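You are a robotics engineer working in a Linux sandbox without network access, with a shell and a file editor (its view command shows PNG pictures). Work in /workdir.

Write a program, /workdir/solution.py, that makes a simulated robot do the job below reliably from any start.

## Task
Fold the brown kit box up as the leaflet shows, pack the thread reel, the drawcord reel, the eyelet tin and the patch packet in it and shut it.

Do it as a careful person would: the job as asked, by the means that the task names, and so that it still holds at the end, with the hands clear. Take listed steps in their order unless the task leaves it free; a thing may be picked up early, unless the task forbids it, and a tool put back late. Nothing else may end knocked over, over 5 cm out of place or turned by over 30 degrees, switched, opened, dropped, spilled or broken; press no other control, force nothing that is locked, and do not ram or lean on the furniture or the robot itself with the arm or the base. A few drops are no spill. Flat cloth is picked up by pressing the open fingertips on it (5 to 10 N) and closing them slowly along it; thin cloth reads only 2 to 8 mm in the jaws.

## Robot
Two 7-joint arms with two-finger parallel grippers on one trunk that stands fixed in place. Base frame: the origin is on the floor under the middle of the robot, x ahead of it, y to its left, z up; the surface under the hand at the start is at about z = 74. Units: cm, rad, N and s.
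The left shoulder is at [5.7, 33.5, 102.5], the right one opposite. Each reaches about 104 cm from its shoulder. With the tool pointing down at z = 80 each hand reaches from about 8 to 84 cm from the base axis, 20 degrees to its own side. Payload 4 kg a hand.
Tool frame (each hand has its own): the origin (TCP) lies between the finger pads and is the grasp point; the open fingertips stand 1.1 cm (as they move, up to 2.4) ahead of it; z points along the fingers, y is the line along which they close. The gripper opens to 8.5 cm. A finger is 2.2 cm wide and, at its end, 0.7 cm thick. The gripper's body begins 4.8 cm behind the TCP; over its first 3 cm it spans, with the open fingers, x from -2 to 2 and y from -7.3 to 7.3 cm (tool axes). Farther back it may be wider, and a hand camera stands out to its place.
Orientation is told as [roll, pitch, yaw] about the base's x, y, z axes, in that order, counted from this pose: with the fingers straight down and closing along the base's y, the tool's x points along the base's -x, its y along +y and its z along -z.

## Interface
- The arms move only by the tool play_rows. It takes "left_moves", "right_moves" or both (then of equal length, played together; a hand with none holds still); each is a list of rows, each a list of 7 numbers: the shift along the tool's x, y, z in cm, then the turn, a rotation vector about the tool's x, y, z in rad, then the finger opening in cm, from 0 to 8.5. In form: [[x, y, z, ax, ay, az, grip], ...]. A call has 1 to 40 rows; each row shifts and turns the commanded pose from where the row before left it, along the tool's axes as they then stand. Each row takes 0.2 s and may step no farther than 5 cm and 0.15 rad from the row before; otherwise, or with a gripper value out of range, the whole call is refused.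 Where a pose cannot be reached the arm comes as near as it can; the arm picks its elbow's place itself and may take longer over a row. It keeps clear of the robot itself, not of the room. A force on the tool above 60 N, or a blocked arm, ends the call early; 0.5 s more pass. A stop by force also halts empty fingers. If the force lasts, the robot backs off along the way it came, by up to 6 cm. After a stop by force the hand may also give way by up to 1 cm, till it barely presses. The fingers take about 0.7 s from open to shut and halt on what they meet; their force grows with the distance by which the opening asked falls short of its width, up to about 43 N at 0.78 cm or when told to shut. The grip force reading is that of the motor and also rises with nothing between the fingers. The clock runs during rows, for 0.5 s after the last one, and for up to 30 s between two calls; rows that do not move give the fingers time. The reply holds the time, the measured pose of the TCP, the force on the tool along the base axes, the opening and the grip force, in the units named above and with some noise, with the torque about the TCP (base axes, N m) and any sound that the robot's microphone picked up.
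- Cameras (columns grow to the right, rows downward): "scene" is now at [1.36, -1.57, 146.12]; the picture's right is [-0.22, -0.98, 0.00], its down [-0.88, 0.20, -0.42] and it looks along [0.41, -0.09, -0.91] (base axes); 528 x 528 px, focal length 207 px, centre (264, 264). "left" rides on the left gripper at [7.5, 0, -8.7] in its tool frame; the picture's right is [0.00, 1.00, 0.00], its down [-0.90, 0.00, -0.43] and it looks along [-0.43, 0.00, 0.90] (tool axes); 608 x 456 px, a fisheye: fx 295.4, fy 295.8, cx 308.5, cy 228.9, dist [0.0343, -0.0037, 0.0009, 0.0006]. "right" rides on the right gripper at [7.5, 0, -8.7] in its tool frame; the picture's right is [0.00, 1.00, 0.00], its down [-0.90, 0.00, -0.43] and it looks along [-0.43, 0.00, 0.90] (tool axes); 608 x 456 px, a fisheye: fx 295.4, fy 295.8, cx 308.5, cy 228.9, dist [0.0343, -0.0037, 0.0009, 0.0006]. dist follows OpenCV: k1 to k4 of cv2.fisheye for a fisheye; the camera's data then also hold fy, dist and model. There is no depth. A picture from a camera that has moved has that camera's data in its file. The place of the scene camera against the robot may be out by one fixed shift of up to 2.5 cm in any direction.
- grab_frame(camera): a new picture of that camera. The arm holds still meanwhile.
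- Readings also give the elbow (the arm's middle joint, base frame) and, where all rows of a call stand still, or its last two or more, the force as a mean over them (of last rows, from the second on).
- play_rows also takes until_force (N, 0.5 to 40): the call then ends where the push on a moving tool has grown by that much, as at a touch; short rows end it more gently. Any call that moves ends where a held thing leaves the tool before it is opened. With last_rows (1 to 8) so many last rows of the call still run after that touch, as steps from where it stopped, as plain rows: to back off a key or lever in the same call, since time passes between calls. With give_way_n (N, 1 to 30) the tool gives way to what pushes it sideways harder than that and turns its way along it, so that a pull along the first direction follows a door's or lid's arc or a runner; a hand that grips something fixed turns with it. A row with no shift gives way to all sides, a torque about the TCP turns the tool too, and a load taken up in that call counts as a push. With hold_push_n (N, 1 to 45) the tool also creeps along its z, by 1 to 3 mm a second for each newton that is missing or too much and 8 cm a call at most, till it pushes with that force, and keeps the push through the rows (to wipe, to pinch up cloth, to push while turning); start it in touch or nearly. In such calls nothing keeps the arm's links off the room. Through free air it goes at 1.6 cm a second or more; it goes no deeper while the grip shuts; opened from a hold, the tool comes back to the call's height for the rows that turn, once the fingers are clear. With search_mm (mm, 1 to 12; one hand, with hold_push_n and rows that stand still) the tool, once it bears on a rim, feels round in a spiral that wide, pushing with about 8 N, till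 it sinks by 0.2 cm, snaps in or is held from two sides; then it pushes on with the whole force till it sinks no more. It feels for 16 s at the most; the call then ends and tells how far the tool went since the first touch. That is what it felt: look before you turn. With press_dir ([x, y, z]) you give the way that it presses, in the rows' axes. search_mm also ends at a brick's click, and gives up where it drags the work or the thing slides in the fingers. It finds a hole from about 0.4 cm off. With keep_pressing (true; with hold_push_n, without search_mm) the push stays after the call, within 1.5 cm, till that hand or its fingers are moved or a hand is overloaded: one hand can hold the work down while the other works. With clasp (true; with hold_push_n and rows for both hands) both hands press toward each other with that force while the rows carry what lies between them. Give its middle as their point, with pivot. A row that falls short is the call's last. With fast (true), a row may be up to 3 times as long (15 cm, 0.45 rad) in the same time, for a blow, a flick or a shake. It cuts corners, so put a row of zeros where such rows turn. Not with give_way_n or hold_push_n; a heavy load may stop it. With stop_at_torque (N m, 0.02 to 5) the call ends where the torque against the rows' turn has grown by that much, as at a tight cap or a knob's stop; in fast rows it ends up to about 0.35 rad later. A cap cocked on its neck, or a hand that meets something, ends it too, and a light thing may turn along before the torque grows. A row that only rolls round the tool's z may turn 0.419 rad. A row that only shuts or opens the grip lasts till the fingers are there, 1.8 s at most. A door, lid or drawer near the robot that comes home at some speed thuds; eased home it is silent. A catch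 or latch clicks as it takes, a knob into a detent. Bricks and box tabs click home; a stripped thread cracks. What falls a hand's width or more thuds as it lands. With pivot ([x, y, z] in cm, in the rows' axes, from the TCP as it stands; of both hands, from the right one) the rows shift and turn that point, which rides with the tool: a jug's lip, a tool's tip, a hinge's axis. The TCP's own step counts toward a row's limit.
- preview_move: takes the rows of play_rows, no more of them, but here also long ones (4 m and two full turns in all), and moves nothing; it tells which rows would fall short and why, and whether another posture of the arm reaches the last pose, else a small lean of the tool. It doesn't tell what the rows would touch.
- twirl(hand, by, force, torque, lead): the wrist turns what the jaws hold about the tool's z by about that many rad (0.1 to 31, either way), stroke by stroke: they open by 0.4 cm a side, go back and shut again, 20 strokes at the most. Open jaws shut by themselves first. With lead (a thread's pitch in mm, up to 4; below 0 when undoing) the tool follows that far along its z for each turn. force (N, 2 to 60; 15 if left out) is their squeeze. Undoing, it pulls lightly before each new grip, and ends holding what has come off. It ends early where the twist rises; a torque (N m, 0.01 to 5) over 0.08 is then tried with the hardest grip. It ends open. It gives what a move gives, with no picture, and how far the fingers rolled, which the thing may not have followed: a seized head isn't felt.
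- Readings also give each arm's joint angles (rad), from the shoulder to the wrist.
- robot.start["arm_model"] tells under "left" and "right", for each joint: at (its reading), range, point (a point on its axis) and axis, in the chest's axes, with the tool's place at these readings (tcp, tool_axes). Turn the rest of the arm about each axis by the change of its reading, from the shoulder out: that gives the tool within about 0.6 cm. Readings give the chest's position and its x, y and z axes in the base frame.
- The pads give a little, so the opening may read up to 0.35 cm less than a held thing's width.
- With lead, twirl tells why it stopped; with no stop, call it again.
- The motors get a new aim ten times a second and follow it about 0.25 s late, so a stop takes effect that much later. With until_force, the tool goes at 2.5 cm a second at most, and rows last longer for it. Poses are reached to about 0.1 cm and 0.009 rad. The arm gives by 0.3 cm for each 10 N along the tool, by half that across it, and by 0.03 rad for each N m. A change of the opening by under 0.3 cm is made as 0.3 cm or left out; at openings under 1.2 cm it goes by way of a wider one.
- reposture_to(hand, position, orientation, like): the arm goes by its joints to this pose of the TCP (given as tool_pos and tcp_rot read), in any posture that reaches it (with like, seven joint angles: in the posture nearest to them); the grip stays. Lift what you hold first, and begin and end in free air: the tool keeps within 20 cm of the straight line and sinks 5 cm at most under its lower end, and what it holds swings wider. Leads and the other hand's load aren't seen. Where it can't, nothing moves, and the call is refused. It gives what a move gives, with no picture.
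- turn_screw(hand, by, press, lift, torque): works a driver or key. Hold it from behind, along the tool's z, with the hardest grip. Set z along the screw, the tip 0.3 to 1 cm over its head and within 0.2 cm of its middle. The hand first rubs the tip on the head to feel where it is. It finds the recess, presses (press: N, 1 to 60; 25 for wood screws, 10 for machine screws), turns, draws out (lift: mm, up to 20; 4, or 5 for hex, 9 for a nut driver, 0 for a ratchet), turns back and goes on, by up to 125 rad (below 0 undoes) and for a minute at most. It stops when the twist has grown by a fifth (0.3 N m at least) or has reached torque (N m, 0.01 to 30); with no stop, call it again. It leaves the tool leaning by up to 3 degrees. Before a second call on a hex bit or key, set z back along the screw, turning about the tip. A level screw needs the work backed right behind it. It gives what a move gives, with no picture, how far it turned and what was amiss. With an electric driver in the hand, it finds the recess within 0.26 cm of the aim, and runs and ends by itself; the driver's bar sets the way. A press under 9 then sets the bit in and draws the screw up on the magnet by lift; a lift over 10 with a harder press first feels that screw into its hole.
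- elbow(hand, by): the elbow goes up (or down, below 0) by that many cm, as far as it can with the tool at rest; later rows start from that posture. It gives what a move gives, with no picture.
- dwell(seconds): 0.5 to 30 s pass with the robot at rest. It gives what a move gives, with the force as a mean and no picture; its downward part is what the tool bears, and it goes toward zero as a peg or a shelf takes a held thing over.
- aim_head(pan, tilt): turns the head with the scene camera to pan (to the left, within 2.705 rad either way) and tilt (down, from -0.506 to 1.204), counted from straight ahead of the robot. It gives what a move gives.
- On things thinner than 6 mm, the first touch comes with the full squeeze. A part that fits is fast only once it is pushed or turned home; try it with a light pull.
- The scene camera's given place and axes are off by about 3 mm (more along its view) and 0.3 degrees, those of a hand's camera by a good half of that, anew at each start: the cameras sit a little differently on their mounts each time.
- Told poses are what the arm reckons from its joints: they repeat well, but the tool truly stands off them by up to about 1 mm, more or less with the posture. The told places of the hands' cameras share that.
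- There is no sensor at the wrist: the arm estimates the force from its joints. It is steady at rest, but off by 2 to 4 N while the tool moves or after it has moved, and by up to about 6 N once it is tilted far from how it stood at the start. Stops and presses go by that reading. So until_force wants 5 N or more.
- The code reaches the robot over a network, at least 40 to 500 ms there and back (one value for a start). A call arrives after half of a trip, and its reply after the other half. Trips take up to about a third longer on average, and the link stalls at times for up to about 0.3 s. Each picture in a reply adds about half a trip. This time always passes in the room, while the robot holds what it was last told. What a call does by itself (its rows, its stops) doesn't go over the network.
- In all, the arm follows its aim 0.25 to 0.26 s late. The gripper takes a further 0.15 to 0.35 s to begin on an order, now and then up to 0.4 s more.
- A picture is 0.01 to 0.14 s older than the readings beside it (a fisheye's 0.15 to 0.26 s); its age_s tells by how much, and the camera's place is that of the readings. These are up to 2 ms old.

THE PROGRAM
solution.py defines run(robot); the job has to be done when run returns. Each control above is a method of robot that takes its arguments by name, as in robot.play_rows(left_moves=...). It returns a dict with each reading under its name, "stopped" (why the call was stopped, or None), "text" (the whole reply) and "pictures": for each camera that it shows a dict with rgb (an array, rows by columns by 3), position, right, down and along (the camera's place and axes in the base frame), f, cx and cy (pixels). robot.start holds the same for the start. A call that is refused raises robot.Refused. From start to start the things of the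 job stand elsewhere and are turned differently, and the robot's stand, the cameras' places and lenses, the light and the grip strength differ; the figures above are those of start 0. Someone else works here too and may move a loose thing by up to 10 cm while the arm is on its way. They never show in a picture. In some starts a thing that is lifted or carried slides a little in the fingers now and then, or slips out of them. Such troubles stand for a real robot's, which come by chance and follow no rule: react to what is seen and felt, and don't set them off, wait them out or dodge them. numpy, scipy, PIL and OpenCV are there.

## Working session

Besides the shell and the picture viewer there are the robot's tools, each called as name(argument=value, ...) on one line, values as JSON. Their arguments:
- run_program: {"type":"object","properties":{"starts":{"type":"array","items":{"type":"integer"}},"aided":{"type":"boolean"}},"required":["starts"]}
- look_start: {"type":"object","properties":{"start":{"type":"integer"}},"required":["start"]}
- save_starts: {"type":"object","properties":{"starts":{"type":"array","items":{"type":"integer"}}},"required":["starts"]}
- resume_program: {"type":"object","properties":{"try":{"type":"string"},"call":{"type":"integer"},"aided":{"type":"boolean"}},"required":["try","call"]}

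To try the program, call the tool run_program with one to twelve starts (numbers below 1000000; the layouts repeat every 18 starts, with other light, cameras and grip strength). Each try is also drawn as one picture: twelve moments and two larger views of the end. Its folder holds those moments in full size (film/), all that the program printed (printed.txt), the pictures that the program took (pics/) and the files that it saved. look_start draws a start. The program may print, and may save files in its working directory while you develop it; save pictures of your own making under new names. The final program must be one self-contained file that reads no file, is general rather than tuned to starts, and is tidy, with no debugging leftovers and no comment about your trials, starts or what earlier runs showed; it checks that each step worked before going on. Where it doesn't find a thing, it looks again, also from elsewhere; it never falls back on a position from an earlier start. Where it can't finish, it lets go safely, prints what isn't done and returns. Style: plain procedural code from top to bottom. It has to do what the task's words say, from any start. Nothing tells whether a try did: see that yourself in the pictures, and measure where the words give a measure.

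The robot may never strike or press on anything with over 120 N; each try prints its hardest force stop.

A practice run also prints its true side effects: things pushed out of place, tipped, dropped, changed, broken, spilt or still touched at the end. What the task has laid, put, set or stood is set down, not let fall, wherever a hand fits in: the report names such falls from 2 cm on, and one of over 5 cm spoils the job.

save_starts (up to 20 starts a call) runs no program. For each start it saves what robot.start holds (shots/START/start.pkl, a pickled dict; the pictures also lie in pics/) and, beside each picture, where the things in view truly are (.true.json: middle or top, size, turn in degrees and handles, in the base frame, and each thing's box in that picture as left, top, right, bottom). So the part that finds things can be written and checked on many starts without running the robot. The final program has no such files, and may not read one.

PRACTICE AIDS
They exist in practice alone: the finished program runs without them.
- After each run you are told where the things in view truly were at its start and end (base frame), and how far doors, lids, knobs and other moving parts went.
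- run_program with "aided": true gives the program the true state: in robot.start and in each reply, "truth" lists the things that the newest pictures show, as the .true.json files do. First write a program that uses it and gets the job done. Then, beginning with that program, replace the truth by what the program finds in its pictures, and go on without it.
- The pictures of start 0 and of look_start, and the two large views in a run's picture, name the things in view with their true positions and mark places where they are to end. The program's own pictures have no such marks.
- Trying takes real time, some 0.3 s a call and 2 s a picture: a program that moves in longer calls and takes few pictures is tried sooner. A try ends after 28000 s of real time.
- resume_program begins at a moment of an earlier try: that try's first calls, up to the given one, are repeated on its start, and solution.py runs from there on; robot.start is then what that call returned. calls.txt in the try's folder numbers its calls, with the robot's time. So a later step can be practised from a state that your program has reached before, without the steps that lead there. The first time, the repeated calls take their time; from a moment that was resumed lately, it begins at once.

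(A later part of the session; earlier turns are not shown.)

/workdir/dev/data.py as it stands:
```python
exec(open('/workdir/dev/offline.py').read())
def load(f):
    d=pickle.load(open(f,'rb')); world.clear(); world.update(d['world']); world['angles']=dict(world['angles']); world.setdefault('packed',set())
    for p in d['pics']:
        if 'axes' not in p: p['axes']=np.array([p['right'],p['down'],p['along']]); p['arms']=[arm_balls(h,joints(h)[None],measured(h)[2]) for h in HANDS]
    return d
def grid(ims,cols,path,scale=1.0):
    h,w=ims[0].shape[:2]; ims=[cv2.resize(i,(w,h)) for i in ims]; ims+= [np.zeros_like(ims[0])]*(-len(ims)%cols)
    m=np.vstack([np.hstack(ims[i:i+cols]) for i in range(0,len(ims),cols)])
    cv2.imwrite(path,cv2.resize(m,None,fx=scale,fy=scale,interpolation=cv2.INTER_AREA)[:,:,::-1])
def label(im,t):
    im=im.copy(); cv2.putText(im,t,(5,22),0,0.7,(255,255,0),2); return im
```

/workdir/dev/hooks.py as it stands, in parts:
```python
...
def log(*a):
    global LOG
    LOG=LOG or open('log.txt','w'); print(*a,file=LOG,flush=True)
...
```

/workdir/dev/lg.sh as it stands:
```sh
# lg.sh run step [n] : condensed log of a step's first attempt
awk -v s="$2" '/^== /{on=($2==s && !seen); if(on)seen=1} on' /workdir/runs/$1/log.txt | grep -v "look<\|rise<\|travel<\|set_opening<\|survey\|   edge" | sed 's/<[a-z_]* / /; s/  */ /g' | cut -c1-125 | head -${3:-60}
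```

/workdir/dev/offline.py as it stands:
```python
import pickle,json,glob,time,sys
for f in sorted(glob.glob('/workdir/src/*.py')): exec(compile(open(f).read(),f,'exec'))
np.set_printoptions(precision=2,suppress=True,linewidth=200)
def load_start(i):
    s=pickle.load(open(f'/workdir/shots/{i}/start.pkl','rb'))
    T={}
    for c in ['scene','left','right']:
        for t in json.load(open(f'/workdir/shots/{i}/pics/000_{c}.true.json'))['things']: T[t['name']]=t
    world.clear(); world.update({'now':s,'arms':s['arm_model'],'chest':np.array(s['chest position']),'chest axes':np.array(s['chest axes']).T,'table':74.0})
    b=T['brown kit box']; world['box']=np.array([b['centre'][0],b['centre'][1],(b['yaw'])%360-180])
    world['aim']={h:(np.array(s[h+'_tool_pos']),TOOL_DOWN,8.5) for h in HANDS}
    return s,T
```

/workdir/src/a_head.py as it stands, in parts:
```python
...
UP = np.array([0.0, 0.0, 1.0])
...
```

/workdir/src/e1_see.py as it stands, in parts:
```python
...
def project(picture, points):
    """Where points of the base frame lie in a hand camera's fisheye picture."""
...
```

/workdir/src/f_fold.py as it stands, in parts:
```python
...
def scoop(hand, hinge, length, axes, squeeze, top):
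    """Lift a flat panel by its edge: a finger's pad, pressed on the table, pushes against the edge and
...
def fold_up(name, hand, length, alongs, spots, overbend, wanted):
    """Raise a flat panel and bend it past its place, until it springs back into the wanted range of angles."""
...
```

run_program(starts=[18,22,25,27,30,35], aided=true)

```text
start 18: the program ran to its end; ended at 1317 s after 449 calls; force stops 0; side effects: none; picture: runs/067_start18/film.png
truly, at the start (base frame, cm): brown kit box middle [46.1, -20.8, 74.1], turned -167.0 degrees; thread reel middle [33.2, 15.7, 75.6], turned 88.0 degrees; brown kit box inside top [46.1, -21.0, 74.3], turned -167.0 degrees; drawcord reel middle [45.2, 25.2, 75.2], turned 112.0 degrees; eyelet tin middle [35.1, 23.8, 75.0], turned -78.0 degrees; patch packet middle [45.5, 12.3, 75.1], turned -84.0 degrees; leaflet middle [71.7, -18.2, 87.3], turned -83.0 degrees; brown kit box left side middle [56.0, -18.5, 74.1], turned to -0.0 degrees (shut 90.0, open 0.0); brown kit box left front ear middle [53.6, -8.0, 74.1], turned to -0.0 degrees (shut 90.0, open 0.0); brown kit box front wall middle [43.6, -10.3, 74.1], turned to -0.0 degrees (shut 90.0, open 0.0); brown kit box left back ear middle [58.4, -28.9, 74.1], turned to 0.0 degrees (shut 90.0, open 0.0); brown kit box wall top middle [43.0, -7.5, 74.1], turned to -0.0 degrees (shut 90.0, open 0.0); brown kit box back wall middle [48.5, -31.2, 74.1], turned to -0.0 degrees (shut 90.0, open 0.0); brown kit box inner wall middle [42.4, -4.8, 74.1], turned to 0.0 degrees (shut 90.0, open 0.0); brown kit box right side middle [36.1, -23.1, 74.1], turned to -0.0 degrees (shut 90.0, open 0.0); brown kit box right front ear middle [33.7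, -12.6, 74.1], turned to -0.0 degrees (shut 90.0, open 0.0)
truly, at the end (base frame, cm): brown kit box middle [44.2, -21.3, 79.4], turned -175.0 degrees; thread reel middle [33.2, 15.7, 75.6], turned 88.0 degrees; drawcord reel middle [45.2, 25.2, 75.2], turned 112.0 degrees; eyelet tin middle [35.1, 23.8, 75.0], turned -78.0 degrees; patch packet middle [45.5, 12.3, 75.1], turned -84.0 degrees; brown kit box wall top middle [43.9, -18.7, 88.4], turned to 91.3 degrees (shut 90.0, open 0.0); brown kit box right lid wing middle [39.0, -41.1, 76.1], turned to 102.9 degrees (shut 90.0, open 0.0); brown kit box left side middle [51.9, -22.4, 81.4], turned to 90.6 degrees (shut 90.0, open 0.0); brown kit box lid middle [45.7, -40.2, 74.1], turned to -0.0 degrees (shut 90.0, open 0.0); brown kit box left back ear middle [49.5, -28.5, 76.3], turned to 90.8 degrees (shut 90.0, open 0.0); brown kit box right back ear middle [40.0, -29.3, 76.3], turned to 90.0 degrees (shut 90.0, open 0.0); brown kit box left lid wing middle [54.9, -39.8, 74.2], turned to 0.2 degrees (shut 90.0, open 0.0); brown kit box right side middle [36.7, -23.6, 81.4], turned to 90.7 degrees (shut 90.0, open 0.0); brown kit box inner wall middle [43.8, -17.3, 86.2], turned to 87.9 degrees (shut 90.0, open 0.0); brown kit box back wall middle [44.9, -30.1, 74.1], turned to 40.5 degrees (shut 90.0, open 0.0); brown kit box front wall middle [43.8, -16.8, 86.7], turned to 89.5 degrees (shut 90.0, open 0.0)
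truly, parts that move: brown kit box left side turns from 90 (shut) to 0 (open) degrees: -0 at the start, -0 to 154.6 on the way, 90.6 at the end; brown kit box left front ear turns from 90 (shut) to 0 (open) degrees: -0 at the start, -57.3 to 146.7 on the way, 89.6 at the end; brown kit box front wall turns from 90 (shut) to 0 (open) degrees: -0 at the start, -0 to 90.7 on the way, 89.5 at the end; brown kit box left back ear turns from 90 (shut) to 0 (open) degrees: 0 at the start, -57.2 to 158.6 on the way, 90.8 at the end; brown kit box wall top turns from 90 (shut) to 0 (open) degrees: -0 at the start, -0 to 95.1 on the way, 91.3 at the end; brown kit box back wall turns from 90 (shut) to 0 (open) degrees: -0 at the start, -0 to 91.2 on the way, 40.5 at the end; brown kit box inner wall turns from 90 (shut) to 0 (open) degrees: 0 at the start, 0 to 138.4 on the way, 87.9 at the end; brown kit box right side turns from 90 (shut) to 0 (open) degrees: -0 at the start, -0 to 156.9 on the way, 90.7 at the end
Trying to fold the near wing: the near wing could not be folded
Trying to fold the near wing: the near wing could not be folded
Trying to fold the near wing: the near wing could not be folded
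Trying to fold the near wing: the near wing could not be folded
Not done: fold the near wing; fold the far wing; fold the flap; set the tray on its floor; pack the patch packet; pack the thread reel; pack the drawcord reel; pack the eyelet tin; shut the lid

start 22: the program ran to its end; ended at 1459 s after 569 calls; force stops 0; side effects: none; picture: runs/067_start22/film.png
truly, at the start (base frame, cm): brown kit box middle [63.2, -22.8, 74.1], turned -169.0 degrees; thread reel middle [58.0, 12.5, 75.6], turned 111.0 degrees; brown kit box inside top [63.3, -23.0, 74.3], turned -169.0 degrees; drawcord reel middle [71.0, 18.9, 75.2], turned 62.0 degrees; eyelet tin middle [59.1, 19.1, 75.0], turned -121.0 degrees; patch packet middle [71.6, 5.5, 75.1], turned -118.0 degrees; brown kit box right side middle [53.2, -24.7, 74.1], turned to -0.0 degrees (shut 90.0, open 0.0); brown kit box right front ear middle [51.2, -14.1, 74.1], turned to -0.0 degrees (shut 90.0, open 0.0); brown kit box right back ear middle [55.2, -35.2, 74.1], turned to 0.0 degrees (shut 90.0, open 0.0); brown kit box front wall middle [61.3, -12.2, 74.1], turned to -0.0 degrees (shut 90.0, open 0.0); brown kit box wall top middle [60.7, -9.4, 74.1], turned to -0.0 degrees (shut 90.0, open 0.0); brown kit box back wall middle [65.2, -33.3, 74.1], turned to -0.0 degrees (shut 90.0, open 0.0); brown kit box inner wall middle [60.2, -6.6, 74.1], turned to 0.0 degrees (shut 90.0, open 0.0); brown kit box right lid wing middle [58.1, -45.4, 74.1], turned to 0.0 degrees (shut 90.0, open 0.0); brown kit box left side middle [73.3, -20.9, 74.1], turned to -0.0 degrees (shut 90.0, open 0.0); brown kit box left front ear middle [71.3, -10.3, 74.1], turned to -0.0 degrees (shut 90.0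, open 0.0)
truly, at the end (base frame, cm): brown kit box middle [58.8, -9.9, 74.1], turned 180.0 degrees; brown kit box inside top [58.8, -10.0, 74.3], turned 180.0 degrees; brown kit box lid middle [58.8, -10.6, 79.1], turned to 93.6 degrees (shut 90.0, open 0.0); brown kit box wall top middle [58.9, -2.0, 79.2], turned to 92.1 degrees (shut 90.0, open 0.0); brown kit box lid flap middle [58.8, -2.9, 76.8], turned to 86.1 degrees (shut 90.0, open 0.0); brown kit box inner wall middle [58.8, -2.4, 76.7], turned to 87.1 degrees (shut 90.0, open 0.0); brown kit box front wall middle [58.9, -1.7, 76.7], turned to 89.5 degrees (shut 90.0, open 0.0); brown kit box right lid wing middle [52.0, -10.3, 77.1], turned to 100.1 degrees (shut 90.0, open 0.0); brown kit box right side middle [51.2, -9.8, 76.7], turned to 91.3 degrees (shut 90.0, open 0.0); brown kit box left lid wing middle [65.7, -10.3, 77.1], turned to 98.3 degrees (shut 90.0, open 0.0); brown kit box left side middle [66.5, -9.9, 76.7], turned to 89.6 degrees (shut 90.0, open 0.0); brown kit box back wall middle [58.8, -18.1, 76.7], turned to 87.6 degrees (shut 90.0, open 0.0); brown kit box left back ear middle [63.6, -17.7, 76.7], turned to 89.4 degrees (shut 90.0, open 0.0); leaflet middle [96.1, -20.4, 87.3], turned -89.0 degrees
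truly, parts that move: brown kit box right side turns from 90 (shut) to 0 (open) degrees: -0 at the start, -0.1 to 158.1 on the way, 91.3 at the end; brown kit box right front ear turns from 90 (shut) to 0 (open) degrees: -0 at the start, -69.6 to 152.4 on the way, 89.6 at the end; brown kit box right back ear turns from 90 (shut) to 0 (open) degrees: 0 at the start, -69.5 to 153.4 on the way, 90 at the end; brown kit box front wall turns from 90 (shut) to 0 (open) degrees: -0 at the start, -0.1 to 90.6 on the way, 89.5 at the end; brown kit box wall top turns from 90 (shut) to 0 (open) degrees: -0 at the start, -0 to 95.1 on the way, 92.1 at the end; brown kit box back wall turns from 90 (shut) to 0 (open) degrees: -0 at the start, -0 to 91.1 on the way, 87.6 at the end; brown kit box inner wall turns from 90 (shut) to 0 (open) degrees: 0 at the start, 0 to 132.6 on the way, 87.1 at the end; brown kit box right lid wing turns from 90 (shut) to 0 (open) degrees: 0 at the start, -0.1 to 168.3 on the way, 100.1 at the end
Trying to fold the near side up: the near side could not be folded
Trying to pack the patch packet: the patch packet was not caught
The box is folded, packed and shut.

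start 25: the program ran to its end; ended at 1322 s after 461 calls; force stops 0; side effects: kit box flap is still touched; picture: runs/067_start25/film.png
truly, at the start (base frame, cm): brown kit box middle [40.2, -17.4, 74.1], turned -172.0 degrees; thread reel middle [31.8, 6.1, 75.6], turned 67.0 degrees; brown kit box inside top [40.2, -17.6, 74.3], turned -172.0 degrees; drawcord reel middle [47.2, 15.9, 75.2], turned 76.0 degrees; eyelet tin middle [34.1, 19.2, 75.0], turned -105.0 degrees; patch packet middle [43.6, 7.1, 75.1], turned -86.0 degrees; brown kit box left back ear middle [51.9, -26.5, 74.1], turned to 0.0 degrees (shut 90.0, open 0.0); brown kit box left lid wing middle [52.4, -37.1, 74.1], turned to 0.0 degrees (shut 90.0, open 0.0); brown kit box back wall middle [41.8, -28.0, 74.1], turned to -0.0 degrees (shut 90.0, open 0.0); brown kit box lid middle [43.2, -38.1, 74.1], turned to 0.0 degrees (shut 90.0, open 0.0); brown kit box left side middle [50.3, -15.9, 74.1], turned to -0.0 degrees (shut 90.0, open 0.0); leaflet middle [73.7, -16.3, 87.3], turned -103.0 degrees; brown kit box lid flap middle [44.6, -47.7, 74.1], turned to 0.0 degrees (shut 90.0, open 0.0); red long-sleeved top middle [64.1, 34.3, 76.4], its own corners (two of the hem, then the upper outer ends) [[65.4, 43.9, 74.5], [72.9, 25.7, 74.3], [66.6, 30.0, 74.8], [58.6, 33.7, 74.3]], the middle of its top edge [70.7, 36.7, 74.1], 20% lying open; brown kit box right lid wing middle [34.2, -39.7, 74.1], turned to 0.0 degrees (shut 90.0, open 0.0); brown kit box right back ear middle [31.7, -29.4, 74.1], turned to 0.0 degrees (shut 90.0, open 0.0)
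truly, at the end (base frame, cm): brown kit box middle [41.0, -13.2, 74.1], turned -170.0 degrees; thread reel middle [44.9, -16.2, 75.9], turned 22.0 degrees; brown kit box inside top [41.0, -13.3, 74.3], turned -170.0 degrees; drawcord reel middle [43.7, -10.4, 75.5], turned 121.0 degrees; eyelet tin middle [37.7, -11.3, 75.3], turned -134.0 degrees; patch packet middle [38.8, -17.1, 75.4], turned -37.0 degrees; brown kit box lid flap middle [41.1, -14.0, 93.5], turned to -0.4 degrees (shut 90.0, open 0.0); brown kit box lid middle [42.0, -19.2, 85.3], turned to 56.7 degrees (shut 90.0, open 0.0); brown kit box right lid wing middle [34.6, -18.6, 84.5], turned to 90.0 degrees (shut 90.0, open 0.0); brown kit box left lid wing middle [48.8, -16.2, 84.5], turned to 89.3 degrees (shut 90.0, open 0.0); brown kit box wall top middle [39.7, -5.4, 79.2], turned to 90.7 degrees (shut 90.0, open 0.0); brown kit box front wall middle [39.6, -5.1, 76.7], turned to 89.5 degrees (shut 90.0, open 0.0); brown kit box inner wall middle [39.8, -5.8, 76.7], turned to 88.5 degrees (shut 90.0, open 0.0); brown kit box back wall middle [42.5, -22.3, 76.5], turned to 66.1 degrees (shut 90.0, open 0.0); brown kit box left back ear middle [47.0, -20.2, 76.6], turned to 88.7 degrees (shut 90.0, open 0.0); brown kit box right side middle [33.5, -14.4, 76.7], turned to 91.5 degrees (shut 90.0, open 0.0)
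truly, parts that move: brown kit box left back ear turns from 90 (shut) to 0 (open) degrees: 0 at the start, -66.8 to 147.8 on the way, 88.7 at the end; brown kit box left lid wing turns from 90 (shut) to 0 (open) degrees: 0 at the start, 0 to 154.3 on the way, 89.3 at the end; brown kit box back wall turns from 90 (shut) to 0 (open) degrees: -0 at the start, -0 to 91.2 on the way, 66.1 at the end; brown kit box lid turns from 90 (shut) to 0 (open) degrees: 0 at the start, 0 to 83.3 on the way, 56.7 at the end; brown kit box left side turns from 90 (shut) to 0 (open) degrees: -0 at the start, -0 to 157.4 on the way, 91.1 at the end; brown kit box lid flap turns from 90 (shut) to 0 (open) degrees: 0 at the start, -1.2 to 120.5 on the way, -0.4 at the end; brown kit box right lid wing turns from 90 (shut) to 0 (open) degrees: 0 at the start, 0 to 157.8 on the way, 90 at the end; brown kit box right back ear turns from 90 (shut) to 0 (open) degrees: 0 at the start, -68.6 to 155.9 on the way, 90.1 at the end
Trying to pack the eyelet tin: the eyelet tin is not where it should be
Trying to pack the eyelet tin: stopped in row 12 (left hand): the held thing left the tool; the commanded pose is now the measured one
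Trying to shut the lid: the lid caught on the box's rim
Trying to shut the lid: the lid caught on the box's rim
Trying to shut the lid: the lid caught on the box's rim
Trying to shut the lid: the lid caught on the box's rim
Not done: shut the lid

start 27: the program ran to its end; ended at 1030 s after 420 calls; force stops 0; side effects: none; picture: runs/067_start27/film.png
truly, at the start (base frame, cm): brown kit box middle [50.9, -29.4, 74.1], turned -165.0 degrees; thread reel middle [41.1, -3.7, 75.6], turned 89.0 degrees; brown kit box inside top [50.9, -29.6, 74.3], turned -165.0 degrees; drawcord reel middle [46.1, 10.3, 75.2], turned 111.0 degrees; eyelet tin middle [37.6, 8.1, 75.0], turned -83.0 degrees; patch packet middle [50.3, -2.6, 75.1], turned -71.0 degrees; brown kit box back wall middle [53.6, -39.8, 74.1], turned to -0.0 degrees (shut 90.0, open 0.0); brown kit box right back ear middle [43.8, -42.4, 74.1], turned to 0.0 degrees (shut 90.0, open 0.0); brown kit box right side middle [41.0, -32.0, 74.1], turned to -0.0 degrees (shut 90.0, open 0.0); brown kit box left back ear middle [63.5, -37.1, 74.1], turned to 0.0 degrees (shut 90.0, open 0.0); brown kit box left side middle [60.7, -26.8, 74.1], turned to -0.0 degrees (shut 90.0, open 0.0); brown kit box lid middle [56.3, -49.6, 74.1], turned to 0.0 degrees (shut 90.0, open 0.0); leaflet middle [77.5, -32.7, 87.3], turned -84.0 degrees; brown kit box front wall middle [48.1, -19.0, 74.1], turned to -0.0 degrees (shut 90.0, open 0.0); brown kit box right lid wing middle [47.5, -52.3, 74.1], turned to 0.0 degrees (shut 90.0, open 0.0); brown kit box left lid wing middle [65.2, -47.6, 74.1], turned to 0.0 degrees (shut 90.0, open 0.0)
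truly, at the end (base frame, cm): brown kit box middle [39.4, -19.4, 74.1], turned -168.0 degrees; brown kit box inside top [39.5, -19.6, 74.3], turned -168.0 degrees; brown kit box lid middle [39.6, -20.1, 79.2], turned to 92.9 degrees (shut 90.0, open 0.0); brown kit box wall top middle [37.7, -11.8, 79.2], turned to 91.8 degrees (shut 90.0, open 0.0); brown kit box lid flap middle [37.9, -12.6, 77.0], turned to 86.8 degrees (shut 90.0, open 0.0); brown kit box inner wall middle [37.8, -12.1, 76.7], turned to 87.4 degrees (shut 90.0, open 0.0); brown kit box front wall middle [37.7, -11.4, 76.7], turned to 89.5 degrees (shut 90.0, open 0.0); brown kit box left lid wing middle [46.3, -18.3, 77.2], turned to 98.6 degrees (shut 90.0, open 0.0); brown kit box right lid wing middle [32.5, -21.4, 77.2], turned to 91.9 degrees (shut 90.0, open 0.0); brown kit box left front ear middle [42.3, -10.8, 76.7], turned to 89.6 degrees (shut 90.0, open 0.0); brown kit box right side middle [32.0, -21.1, 76.7], turned to 91.0 degrees (shut 90.0, open 0.0); brown kit box left side middle [46.9, -17.8, 76.7], turned to 90.9 degrees (shut 90.0, open 0.0); brown kit box back wall middle [41.2, -27.5, 76.7], turned to 87.6 degrees (shut 90.0, open 0.0); brown kit box left back ear middle [45.8, -26.1, 76.7], turned to 89.5 degrees (shut 90.0, open 0.0); leaflet middle [77.5, -32.7, 87.3], turned -84.0 degrees
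truly, parts that move: brown kit box back wall turns from 90 (shut) to 0 (open) degrees: -0 at the start, -0 to 91 on the way, 87.6 at the end; brown kit box right back ear turns from 90 (shut) to 0 (open) degrees: 0 at the start, -60.7 to 156.6 on the way, 90.3 at the end; brown kit box right side turns from 90 (shut) to 0 (open) degrees: -0 at the start, -0 to 155.6 on the way, 91 at the end; brown kit box left back ear turns from 90 (shut) to 0 (open) degrees: 0 at the start, -62.9 to 152.7 on the way, 89.5 at the end; brown kit box left side turns from 90 (shut) to 0 (open) degrees: -0 at the start, -0 to 156.2 on the way, 90.9 at the end; brown kit box lid turns from 90 (shut) to 0 (open) degrees: 0 at the start, 0 to 92.9 on the way, 92.9 at the end; brown kit box front wall turns from 90 (shut) to 0 (open) degrees: -0 at the start, -0 to 90.7 on the way, 89.5 at the end; brown kit box right lid wing turns from 90 (shut) to 0 (open) degrees: 0 at the start, 0 to 156.6 on the way, 91.9 at the end
Trying to pack the drawcord reel: the fingers met something beside the drawcord reel
The box is folded, packed and shut.

start 30: the program ran to its end; ended at 1348 s after 442 calls; force stops 0; side effects: none; picture: runs/067_start30/film.png
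truly, at the start (base frame, cm): brown kit box middle [47.6, -18.8, 74.1], turned 166.0 degrees; thread reel middle [38.2, 20.9, 75.6], turned 63.0 degrees; brown kit box inside top [47.6, -18.9, 74.3], turned 166.0 degrees; drawcord reel middle [48.7, 30.1, 75.2], turned 123.0 degrees; eyelet tin middle [41.0, 28.7, 75.0], turned -62.0 degrees; patch packet middle [51.2, 17.0, 75.1], turned -96.0 degrees; brown kit box front wall middle [50.2, -8.3, 74.1], turned to -0.0 degrees (shut 90.0, open 0.0); brown kit box wall top middle [50.9, -5.5, 74.1], turned to -0.0 degrees (shut 90.0, open 0.0); brown kit box inner wall middle [51.6, -2.8, 74.1], turned to 0.0 degrees (shut 90.0, open 0.0); leaflet middle [74.3, -7.1, 87.3], turned -87.0 degrees; brown kit box left front ear middle [60.1, -10.8, 74.1], turned to -0.0 degrees (shut 90.0, open 0.0); brown kit box right front ear middle [40.3, -5.9, 74.1], turned to -0.0 degrees (shut 90.0, open 0.0); brown kit box left side middle [57.5, -21.2, 74.1], turned to -0.0 degrees (shut 90.0, open 0.0); brown kit box right side middle [37.7, -16.3, 74.1], turned to -0.0 degrees (shut 90.0, open 0.0); brown kit box back wall middle [45.0, -29.2, 74.1], turned to -0.0 degrees (shut 90.0, open 0.0); brown kit box left back ear middle [54.9, -31.6, 74.1], turned to 0.0 degrees (shut 90.0, open 0.0)
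truly, at the end (base frame, cm): brown kit box middle [46.7, -20.6, 79.4], turned 176.0 degrees; thread reel middle [38.2, 20.9, 75.6], turned 63.0 degrees; brown kit box inside top [46.7, -20.8, 79.4], turned 176.0 degrees; brown kit box wall top middle [46.9, -17.9, 88.3], turned to 91.2 degrees (shut 90.0, open 0.0); brown kit box right lid wing middle [38.3, -39.4, 76.1], turned to 91.6 degrees (shut 90.0, open 0.0); brown kit box right side middle [39.0, -21.8, 81.4], turned to 91.3 degrees (shut 90.0, open 0.0); brown kit box left lid wing middle [52.2, -40.4, 76.1], turned to 101.2 degrees (shut 90.0, open 0.0); brown kit box right back ear middle [41.5, -27.9, 76.3], turned to 89.9 degrees (shut 90.0, open 0.0); brown kit box inner wall middle [47.0, -16.6, 86.2], turned to 88.0 degrees (shut 90.0, open 0.0); brown kit box lid middle [45.4, -39.6, 74.1], turned to -0.0 degrees (shut 90.0, open 0.0); brown kit box front wall middle [47.0, -16.0, 86.6], turned to 89.5 degrees (shut 90.0, open 0.0); brown kit box left back ear middle [50.9, -28.5, 76.3], turned to 89.7 degrees (shut 90.0, open 0.0); brown kit box left side middle [54.2, -22.8, 81.4], turned to 90.8 degrees (shut 90.0, open 0.0); brown kit box back wall middle [46.1, -29.4, 74.1], turned to 40.0 degrees (shut 90.0, open 0.0); brown kit box lid flap middle [44.8, -49.3, 74.2], turned to 0.1 degrees (shut 90.0, open 0.0); leaflet middle [74.3, -7.1, 87.3], turned -87.0 degrees
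truly, parts that move: brown kit box front wall turns from 90 (shut) to 0 (open) degrees: -0 at the start, -0.1 to 90.7 on the way, 89.5 at the end; brown kit box wall top turns from 90 (shut) to 0 (open) degrees: -0 at the start, -0 to 95.1 on the way, 91.2 at the end; brown kit box inner wall turns from 90 (shut) to 0 (open) degrees: 0 at the start, 0 to 138.8 on the way, 88 at the end; brown kit box left front ear turns from 90 (shut) to 0 (open) degrees: -0 at the start, -51.6 to 149 on the way, 89.6 at the end; brown kit box right front ear turns from 90 (shut) to 0 (open) degrees: -0 at the start, -68.1 to 152.2 on the way, 89.6 at the end; brown kit box left side turns from 90 (shut) to 0 (open) degrees: -0 at the start, -0 to 152.9 on the way, 90.8 at the end; brown kit box right side turns from 90 (shut) to 0 (open) degrees: -0 at the start, -0 to 157.6 on the way, 91.3 at the end; brown kit box back wall turns from 90 (shut) to 0 (open) degrees: -0 at the start, -0 to 90.8 on the way, 40 at the end
Trying to fold the far wing: the far wing could not be folded
Trying to fold the far wing: the far wing could not be folded
Trying to fold the far wing: the far wing could not be folded
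Trying to fold the far wing: the far wing could not be folded
Not done: fold the far wing; fold the flap; set the tray on its floor; pack the patch packet; pack the thread reel; pack the drawcord reel; pack the eyelet tin; shut the lid

start 35: the program ran to its end; ended at 1000 s after 353 calls; force stops 0; side effects: none; picture: runs/067_start35/film.png
truly, at the start (base frame, cm): brown kit box middle [46.8, -24.8, 74.1], turned 159.0 degrees; thread reel middle [43.2, 13.5, 75.6], turned 98.0 degrees; brown kit box inside top [46.7, -25.0, 74.3], turned 159.0 degrees; drawcord reel middle [51.5, 22.7, 75.2], turned 80.0 degrees; eyelet tin middle [43.1, 21.4, 75.0], turned -104.0 degrees; patch packet middle [53.8, 13.7, 75.1], turned -72.0 degrees; brown kit box left side middle [56.4, -28.5, 74.1], turned to -0.0 degrees (shut 90.0, open 0.0); brown kit box front wall middle [50.6, -14.8, 74.1], turned to -0.0 degrees (shut 90.0, open 0.0); brown kit box back wall middle [43.0, -34.9, 74.1], turned to -0.0 degrees (shut 90.0, open 0.0); brown kit box right side middle [37.3, -21.2, 74.1], turned to -0.0 degrees (shut 90.0, open 0.0); brown kit box wall top middle [51.7, -12.1, 74.1], turned to -0.0 degrees (shut 90.0, open 0.0); brown kit box left front ear middle [60.2, -18.4, 74.1], turned to -0.0 degrees (shut 90.0, open 0.0); brown kit box left back ear middle [52.5, -38.4, 74.1], turned to 0.0 degrees (shut 90.0, open 0.0); brown kit box right front ear middle [41.1, -11.2, 74.1], turned to -0.0 degrees (shut 90.0, open 0.0); brown kit box inner wall middle [52.7, -9.4, 74.1], turned to 0.0 degrees (shut 90.0, open 0.0); brown kit box right back ear middle [33.5, -31.2, 74.1], turned to 0.0 degrees (shut 90.0, open 0.0)
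truly, at the end (base frame, cm): brown kit box middle [51.7, -14.7, 74.1], turned 176.0 degrees; brown kit box inside top [51.7, -14.9, 74.3], turned 176.0 degrees; brown kit box lid middle [51.7, -15.5, 79.2], turned to 92.6 degrees (shut 90.0, open 0.0); brown kit box wall top middle [52.2, -6.9, 79.2], turned to 91.3 degrees (shut 90.0, open 0.0); brown kit box lid flap middle [52.2, -7.7, 77.1], turned to 87.1 degrees (shut 90.0, open 0.0); brown kit box inner wall middle [52.2, -7.3, 76.7], turned to 87.9 degrees (shut 90.0, open 0.0); brown kit box front wall middle [52.3, -6.6, 76.7], turned to 89.5 degrees (shut 90.0, open 0.0); brown kit box right lid wing middle [44.6, -14.7, 77.3], turned to 92.0 degrees (shut 90.0, open 0.0); brown kit box right side middle [44.1, -14.3, 76.7], turned to 90.7 degrees (shut 90.0, open 0.0); brown kit box left lid wing middle [58.8, -15.6, 77.3], turned to 91.5 degrees (shut 90.0, open 0.0); brown kit box left side middle [59.4, -15.2, 76.7], turned to 90.3 degrees (shut 90.0, open 0.0); brown kit box back wall middle [51.2, -23.0, 76.7], turned to 87.5 degrees (shut 90.0, open 0.0); brown kit box left back ear middle [56.0, -22.9, 76.7], turned to 89.5 degrees (shut 90.0, open 0.0); leaflet middle [80.5, -16.5, 87.3], turned -97.0 degrees
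truly, parts that move: brown kit box left side turns from 90 (shut) to 0 (open) degrees: -0 at the start, -0 to 150.3 on the way, 90.3 at the end; brown kit box front wall turns from 90 (shut) to 0 (open) degrees: -0 at the start, -0.1 to 90.7 on the way, 89.5 at the end; brown kit box back wall turns from 90 (shut) to 0 (open) degrees: -0 at the start, -0 to 91.2 on the way, 87.5 at the end; brown kit box right side turns from 90 (shut) to 0 (open) degrees: -0 at the start, -0 to 157.8 on the way, 90.7 at the end; brown kit box wall top turns from 90 (shut) to 0 (open) degrees: -0 at the start, -0 to 95.1 on the way, 91.3 at the end; brown kit box left front ear turns from 90 (shut) to 0 (open) degrees: -0 at the start, -41.6 to 148.2 on the way, 89.6 at the end; brown kit box left back ear turns from 90 (shut) to 0 (open) degrees: 0 at the start, -41.6 to 152.7 on the way, 89.5 at the end; brown kit box right front ear turns from 90 (shut) to 0 (open) degrees: -0 at the start, -68.5 to 149 on the way, 89.6 at the end
The box is folded, packed and shut.
```

```bash
cd /workdir && cat > dev/lg2.sh <<'E'
# lg2.sh run step from n : fold_up summary
awk -v s="$2" '/^== /{on=($2==s && !seen); if(on)seen=1} on' /workdir/runs/$1/log.txt | grep "   box\|fold_up.*=\|scoop.*=\|FAILED" | sed 's/<[a-z_]* / /; s/  */ /g; s/ box \[[^]]*\] q/ q/; s/fold_up //' | cut -c1-100 | head -${3:-60}
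E
sh dev/lg2.sh 067_start18 6 24; echo; sh dev/lg2.sh 067_start30 7 16; echo; sh dev/lg2.sh 067_start22 0 32
```

```text
 q0.27 floor=42 BW=42 err[-0.02 -0.16 0.07]
 q0.28 Nw=7 err[-0.07 -0.25 0.37] OFF {'Nw': (7, 0)}
#234 scoop r[ -8.6 -25. 1.2] F[-15 -3 -1] w5.37 g7 Nw=13
#235 scoop r[ -7.1 -25. 3.5] F[-14 -4 9] w5.41 g8 Nw=50
#236 scoop r[-12.4 -24.9 5.4] F[ 1 -1 0] w5.03 g0 Nw=22
#239 r[ -4.9 -25. 1.5] F[-6 -2 5] Nw=155
#241 r[-12.1 -25. 2.9] F[ 0 -2 1] Nw=91
 q0.38 Nw=91 err[-0.01 -0.11 0.02]
#245 r[ -4.5 -25. 0.9] F[-2 0 5] Nw=168
#247 r[-12.2 -25. 2.9] F[ 1 -1 0] Nw=100
 q0.41 Nw=101 err[-0.1 -0.13 0.14]
#250 r[ -6.8 -25. 3. ] F[2 0 1] Nw=74
#251 r[ -3.2 -25. 0.6] F[-1 0 2] Nw=81
 q0.37 Nw=80 err[ 0.18 -0.09 -0.15]
#255 r[ -4.6 -25. 0.8] F[-2 -1 5] Nw=170
#257 r[-12.2 -25. 2.8] F[ 1 -1 1] Nw=102
 q0.42 Nw=102 err[-0.08 -0.13 0.16]
#260 r[ -6.8 -25. 3.1] F[ 2 -1 1] Nw=75
#261 r[ -3.3 -24.9 0.5] F[0 0 1] Nw=82
 q0.37 Nw=81 err[ 0.25 -0.07 -0.26]
#265 r[ -4.6 -25. 0.7] F[-2 -1 5] Nw=171
#267 r[-12.2 -25. 2.8] F[ 0 -1 1] Nw=103
 q0.40 Nw=103 err[-0. -0.03 0.05]
#270 r[ -6.9 -25. 3. ] F[2 0 1] Nw=74

 q0.29 floor=41 BW=41 err[-0.28 0.11 0.73]
 q0.39 Fw=3 err[-0.03 -0.16 0.23]
#229 scoop r[ 8.7 -22.9 0.4] F[17 -1 2] w5.28 g8 Fw=2
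#230 scoop r[ 8.4 -22.9 1.7] F[14 -1 0] w5.25 g6 Fw=21
#231 scoop r[ 6.9 -22.9 3.7] F[10 -1 5] w5.21 g5 Fw=54
#232 scoop r[ 12.3 -22.9 5.3] F[-1 -2 2] w5.04 g0 Fw=25
#235 r[ 4.9 -22.8 1.6] F[3 0 4] Fw=152
#236 wait dwell Fw=154
#237 r[ 12.1 -22.9 2.9] F[-2 -2 0] Fw=90
 q0.48 Fw=91 err[ 0.1 -0.09 -0.03]
#241 r[ 4.5 -22.9 1. ] F[ 4 -1 6] Fw=165
#243 r[ 12.1 -22.8 2.9] F[-2 -2 1] Fw=99
 q0.50 Fw=101 err[-0.07 -0.07 0.3 ]
#246 r[ 6.8 -22.9 3. ] F[-3 -1 0] Fw=74
#247 r[ 3.2 -23. 0.4] F[ 0 -3 3] Fw=80
 q0.48 Fw=81 err[-0.2 -0.13 0.42]

 q0.24 err[0.11 0.14 0.24]
 q0.24 err[-0.06 0.11 0.2 ]
 q0.22 err[-0.11 0.36 -0.27]
 q0.27 Ns=-1 err[-0.03 0.19 0.08]
 q0.26 Ns=-5 err[-0.13 0.25 0.33]
 q0.26 Ns=-6 err[-0.09 0.21 0.37] OFF {'Ns': (-6, 0)}
#74 scoop r[-8.3 -3. 0.5] F[-1 -2 4] w5.09 g1 Nbe=1
 q0.26 Ns=-6 err[-0.03 0.21 0.08] OFF {'Ns': (-6, 0)}
 q0.26 Ns=-6 err[-0.06 0.22 0.09] OFF {'Ns': (-6, 0)}
 q0.26 Ns=-6 err[-0.11 0.18 0.13] OFF {'Ns': (-6, 0)}
 q0.26 Ns=-6 err[-0.12 0.17 0.24] OFF {'Ns': (-6, 0)}
 FAILED the near side could not be folded
 q0.40 Ns=0 err[-0.13 0.27 0.07]
```

```bash
cd /workdir && sh dev/lg.sh 067_start25 14 22; sh dev/lg2.sh 067_start25 8 12; awk '/^== 13/{on=1} /^== 14/{on=0} on' runs/067_start25/log.txt | grep "FAILED\|eyelet=\|thing eyelet" | sed 's/  */ /g' | cut -c1-150
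```

```text
== 14 shut the lid t=1035 call 360
 box [ 41.89 -17.71 9.05] q0.28 err[ 0.01 0.27 -0.05]
#365 shut_lid l[-0.1 8.8 4.1] F[1 1 0]
#366 shut_lid r[ -0.1 -25.1 7.6] F[-3 1 0]
#367 shut_lid r[-0. -8.1 15.2] F[-3 1 -1] Lid=5 box=[ 41.3 -14. 7.6]
#368 press r[-0. -3.5 12. ] F[-3 -1 1] BW=90 Lid=34 box=[ 41.8 -17.5 9. ] patch=[ 39.4 -21.2 75.4 0. ] thread=[ 45.5 -20.3 75
#369 press r[-0. -2.7 10.5] F[-2 0 1] Lid=46
#370 press r[-0. -2. 8.6] F[-3 0 1] Lid=62
#371 shut_lid l[ 0. 11.5 7.4] F[ 0 0 -2]
#372 press r[ 0. -1.6 7.8] F[-2 0 0] Fbe=90 Lid=70
#373 shut_lid left
 box [ 41.79 -17.17 9.55] q0.22 err[0.02 0.3 0.57]
#374 shut_lid l[-0. 7.3 6.7] F[ 2 4 -2] Fl=95
#375 press r[ 0.1 -1.7 7.4] F[-6 -7 13] Lid=73 box=[ 41.8 -17.3 9.3] thread=[ 45.6 -20. 75.9 0. ]
#376 shut_lid l[-0. 8.8 4.2] F[ 1 2 -1] Fl=94 box=[ 41.8 -17. 9.7] patch=[ 39.5 -20.7 75.4 0. ] drawcord=[ 44.3 -14.1 75.5 0.
#377 press r[ 0.1 -1.1 7.4] F[ -5 -14 21] FW=90 Fl=96 box=[ 41.8 -16.6 9.5] patch=[ 39.5 -20.4 75.4 0. ] thread=[ 45.6 -19.4 
 FAILED the lid caught on the box's rim
 box [ 41.85 -16.03 9.6 ] q0.36 Lid=27 BW=61 err[ 0.13 0.24 -0.09] OFF {'Lid': (27, 42)}
 q0.34 floor=40 BW=40 err[ 0.28 0.13 -0.51]
 q0.39 Fl=-4 err[0.08 0. 0.04]
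#250 scoop r[ 0.1 -29.9 1.7] F[ -2 -13 0] w5.28 g6 Fl=18
#251 scoop r[ 0.1 -28.2 3.8] F[-1 -7 7] w5.23 g5 Fl=56
#252 scoop r[ 0. -33.8 5.5] F[-1 1 0] w5.04 g0 Fl=26
#255 r[ 0. -27.7 3. ] F[-1 -1 0] Fl=120
#257 r[ -0. -33.5 3.1] F[0 1 0] Fl=70
 q0.34 Fl=69 err[ 0.05 0.08 -0.09]
 thing eyelet tin s0.28 NOT FOUND
 FAILED the eyelet tin is not where it should be
 thing eyelet tin s1.03 [34.48 19.44] err[0.38 0.24]
 thing eyelet tin s0.94 [34.14 19.34] err[0.04 0.14]
#333 pack<g l[-1.8 38. 7.6] F[ 2 2 -3] w3.91 g15 eyelet=[34.1 19.3 81.9 0.1]
#334 pack<g l[-2.5 14.6 7.6] F[ 0 2 -1] w3.55 g0 eyelet=[37.3 -1.8 75. 0. ] STOP stopped in row 12 (left hand): the held thing left the tool; the comm
 FAILED stopped in row 12 (left hand): the held thing left the tool; the commanded pose is now the measured one
 thing eyelet tin s1.02 [37.6 -1.32] err[0.3 0.48]
 thing eyelet tin s0.73 [37.38 -1.66] err[0.08 0.14]
#353 pack<g l[-1.9 16.5 7.6] F[ 0 1 -1] w3.89 g19 eyelet=[37.3 -1.7 82. 0. ]
#354 pack<g l[-3. 2.5 7.5] F[ 2 -1 -1] w3.89 g18 eyelet=[ 38.5 -15.7 81.9 0. ]
#357 lower<pack l[-3. 2.4 1.3] F[2 3 2] w3.89 g19 eyelet=[ 38.4 -15.8 75.7 0. ] touch
#358 set_opening<pack l[-3. 2.5 1.4] F[2 2 1] w4.75 g0 eyelet=[ 38.4 -15.8 75.3 0. ]
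 thing eyelet tin s1.10 [ 38.49 -15.61] err[0.09 0.19]
```

```bash
cd /workdir && for k in 22 27 35; do sh dev/lg.sh 067_start$k 14 22 | sed -n '9,20p' | sed 's/ box=.*//; s/ patch=.*//' | grep -v "shut_lid left" | cut -c1-80; echo; done; awk '/^== /{on=($2==0)} on' runs/067_start22/log.txt | grep "scoop\|   place\|press_down" | sed 's/<[a-z_]* / /; s/  */ /g' | cut -c1-100 | awk 'NR>6 && NR<24 || NR>52' | grep -v " 0\.9\] \| 5\.[0-9]\] \| 6\.[0-9]\] \| 4\.[0-9]\] " | head -34
```

```text
#552 shut_lid l[ 0.1 11.5 7.4] F[ 2 -2 -1] Nbe=90
#553 press r[-0. -1.7 8.1] F[0 1 1] Lid=69 thread=[ 61.9 -13.7 75.9 0. ] drawcor
 box [ 58.54 -10.01 -0.2 ] q0.22 err[-0.24 0.08 -0.19]
#555 shut_lid l[0.1 7.3 6.7] F[ 3 0 -2] Fl=99
#556 press r[-0. -1.6 7.3] F[ 0 -3 3] Lid=76
#557 shut_lid l[0.1 8.8 4.2] F[ 5 -2 -1] Lid=78 Fl=97
#558 press r[-0. -0.3 6.9] F[1 1 0] Lid=83 Fl=95
#559 press r[-0. 1.8 6.6] F[1 0 1] Lid=86 Fl=93
#560 press r[-0.1 4.3 6.1] F[0 1 0] Lid=90 Fl=90
#561 press r[0. 4.9 5.4] F[0 0 4] Lid=93 Fl=87
#562 wait dwell

#403 shut_lid l[ 0. 11.5 7.5] F[-1 1 1]
#404 press r[-0. -1.6 7.8] F[ 1 -1 5] Fbe=90 Lid=70
 box [ 39.45 -19.57 12.65] q0.21 err[-0.06 -0.03 0.54]
#406 shut_lid l[-0. 7.3 6.7] F[-1 3 0] Fl=100
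#407 press r[ 0.1 -1.5 7. ] F[ 3 -6 6] Lid=77
#408 shut_lid l[-0.1 8.8 4.1] F[-1 2 2] Lid=79 Fl=97
#409 press r[-0. -0.2 6.6] F[ 1 -3 3] Lid=83 Fl=95
#410 press r[-0. 1.8 6.4] F[ 1 -2 2] Lid=86 Fl=93
#411 press r[0. 4.4 5.9] F[ 2 -2 2] Lid=90 Fl=89
#412 press r[-0. 4.8 5.2] F[ 1 -3 8] Lid=92 Fl=88
#413 wait dwell

#336 shut_lid l[-0. 11.5 7.5] F[-1 1 -3]
#337 press r[-0.1 -1.7 8.1] F[-1 -1 4] Lid=70 eyelet=[ 48.7 -12.2 75.3 0. ]
 box [ 51.71 -14.96 -3.45] q0.24 err[-0.05 0.06 -0.07]
#339 shut_lid l[0. 7.3 6.8] F[-2 3 -3] Fl=98 drawcord=[ 55. -12.9 75.5 0. ]
#340 press r[ 0. -1.6 7.4] F[ 0 -6 8] Lid=76
#341 shut_lid l[-0. 8.8 4.2] F[-1 1 -3] Lid=78 Fl=97
#342 press r[-0.1 -0.3 6.9] F[ 0 -2 5] Lid=83 Fl=96
#343 press r[-0.1 1.8 6.6] F[-1 -1 5] Lid=86 Fl=94
#344 press r[-0.1 4.4 6.1] F[-1 -1 5] Lid=90 Fl=90
#345 press r[-0.1 4.8 5.3] F[-1 -3 9] Lid=92 Fl=88
#346 wait dwell

#37 press_down r[ 0. -22. 0.2] F[-4 0 10]
 place near side, right hand [ 58.84 -13. 4.35] [1.4] -> [ 58.09 -11.5 0. ] [1.4, 1.4, 0.0, 1.4, 7.6
#47 press_down l[ 1.6 -0.1 0.6] F[-4 4 25]
#48 press_down l[ 1.6 -0.1 0.6] F[-4 7 36]
#49 press_down l[ 1.6 -0.1 0.6] F[ 3 5 36]
#50 press_down l[ 1.6 -0.1 0.6] F[ 5 4 35]
#54 scoop r[-11. -3. 1.] F[ 0 -1 -1] w5.04 g0
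#55 scoop r[-11. -3. 0.] F[-2 -1 0] w5.04 g0
#56 scoop r[-9.1 -3. 0.5] F[-3 -2 3] w5.09 g2
#57 scoop r[-8.8 -3. 2.1] F[-1 0 -1] w5.04 g0
#60 set_opening r[-13.6 -3. 6. ] F[0 0 0]
#64 scoop r[-11. -3. 0.] F[0 1 0] w4.97 g0
#65 scoop r[-8.7 -3. 0.5] F[-2 -1 4] w5.04 g2
#66 scoop r[-8.4 -3. 2. ] F[ 0 -1 -1] w4.97 g0
#108 scoop r[-10.9 -3. 1. ] F[ 0 -1 -1] w5.04 g0
#109 scoop r[-10.9 -3. 0.1] F[ 0 -1 -1] w5.04 g0
#110 scoop r[-8.1 -3. 0.5] F[-1 -1 1] w5.04 g0
#111 scoop r[-7.9 -3. 2.1] F[ 0 -1 -1] w5.04 g0
 place near side, right hand [ 58.64 -12.96 4. ] [1.6] -> [ 58.64 -12.96 6. ] [1.7, 1.5, -0.4, 1.4, 
#131 press_down l[ 1.6 -0.1 0.6] F[-4 4 23]
#132 press_down l[ 1.6 -0.1 0.6] F[-3 7 35]
#133 press_down l[ 1.6 -0.1 0.6] F[ 2 5 36]
#134 press_down l[ 1.6 -0.1 0.6] F[ 6 4 34]
#139 scoop r[-11.1 -2.9 0. ] F[-1 -1 0] w5.04 g1
#140 scoop r[-10. -2.9 0.3] F[-13 0 5] w5.33 g8
#141 scoop r[-9.7 -3. 1.7] F[-12 0 -2] w5.28 g7 Ns=17 box=[ 58.8 -13.3 4.2]
#144 set_opening r[-13.7 -3. 6. ] F[ 0 -1 0]
```

```bash
cd /workdir && grep -B5 "FAILED the patch" runs/067_start22/log.txt | sed 's/  */ /g' | cut -c1-120;  grep -B4 "FAILED the fingers" runs/067_start27/log.txt | sed 's/  */ /g' | cut -c1-120; n=$(grep -B1 "thing eyelet tin s0.28" runs/067_start25/log.txt | head -1 | sed 's/#\([0-9]*\).*/\1/'); cat > /tmp/v.py <<E
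exec(open('/workdir/dev/data.py').read())
ims=[]
for f in sorted(glob.glob('runs/067_start25/look*_thing.pkl'))[6:9]:
    d=load(f); p=d['pics'][0]; c=np.array(d['truth']['eyelet tin']['centre']); uv=project(p,c+UP); ims.append(label(cv2.resize(cv2.getRectSubPix(p['rgb'],(150,150),tuple(map(float,uv))),(300,300)),f[-14:-10]))
grid(ims,3,'pics/m.png')
E
python /tmp/v.py; echo $n
```

```text
#470 look_at_thing<pack left
 thing patch packet s1.46 [71.46 5.54] err[-0.14 0.04]
#471 pack<g l[12.7 15.9 4.5] F[ 0 -1 -1] w5.83 g0 patch=[70.1 6.8 75.1 0. ]
#472 pack<g l[12.7 15.9 0.6] F[ 0 -2 1] w5.83 g0 patch=[65.4 10.9 75.1 0. ]
#473 pack<g l[12.7 15.9 0.6] F[ 0 -1 0] w3.05 g0
 FAILED the patch packet was not caught
#350 look_at_thing<pack left
 thing drawcord reel s1.35 [46.14 10.1 ] err[ 0.04 -0.2 ]
#351 pack<g l[12.4 28.1 4.6] F[0 0 0] w6.88 g0 drawcord=[49.1 5.4 75.2 0. ]
#352 pack<g l[12.5 28.1 2.6] F[-1 0 0] w6.84 g0 drawcord=[49.5 4.7 75.2 0. ] touch
 FAILED the fingers met something beside the drawcord reel
314
```

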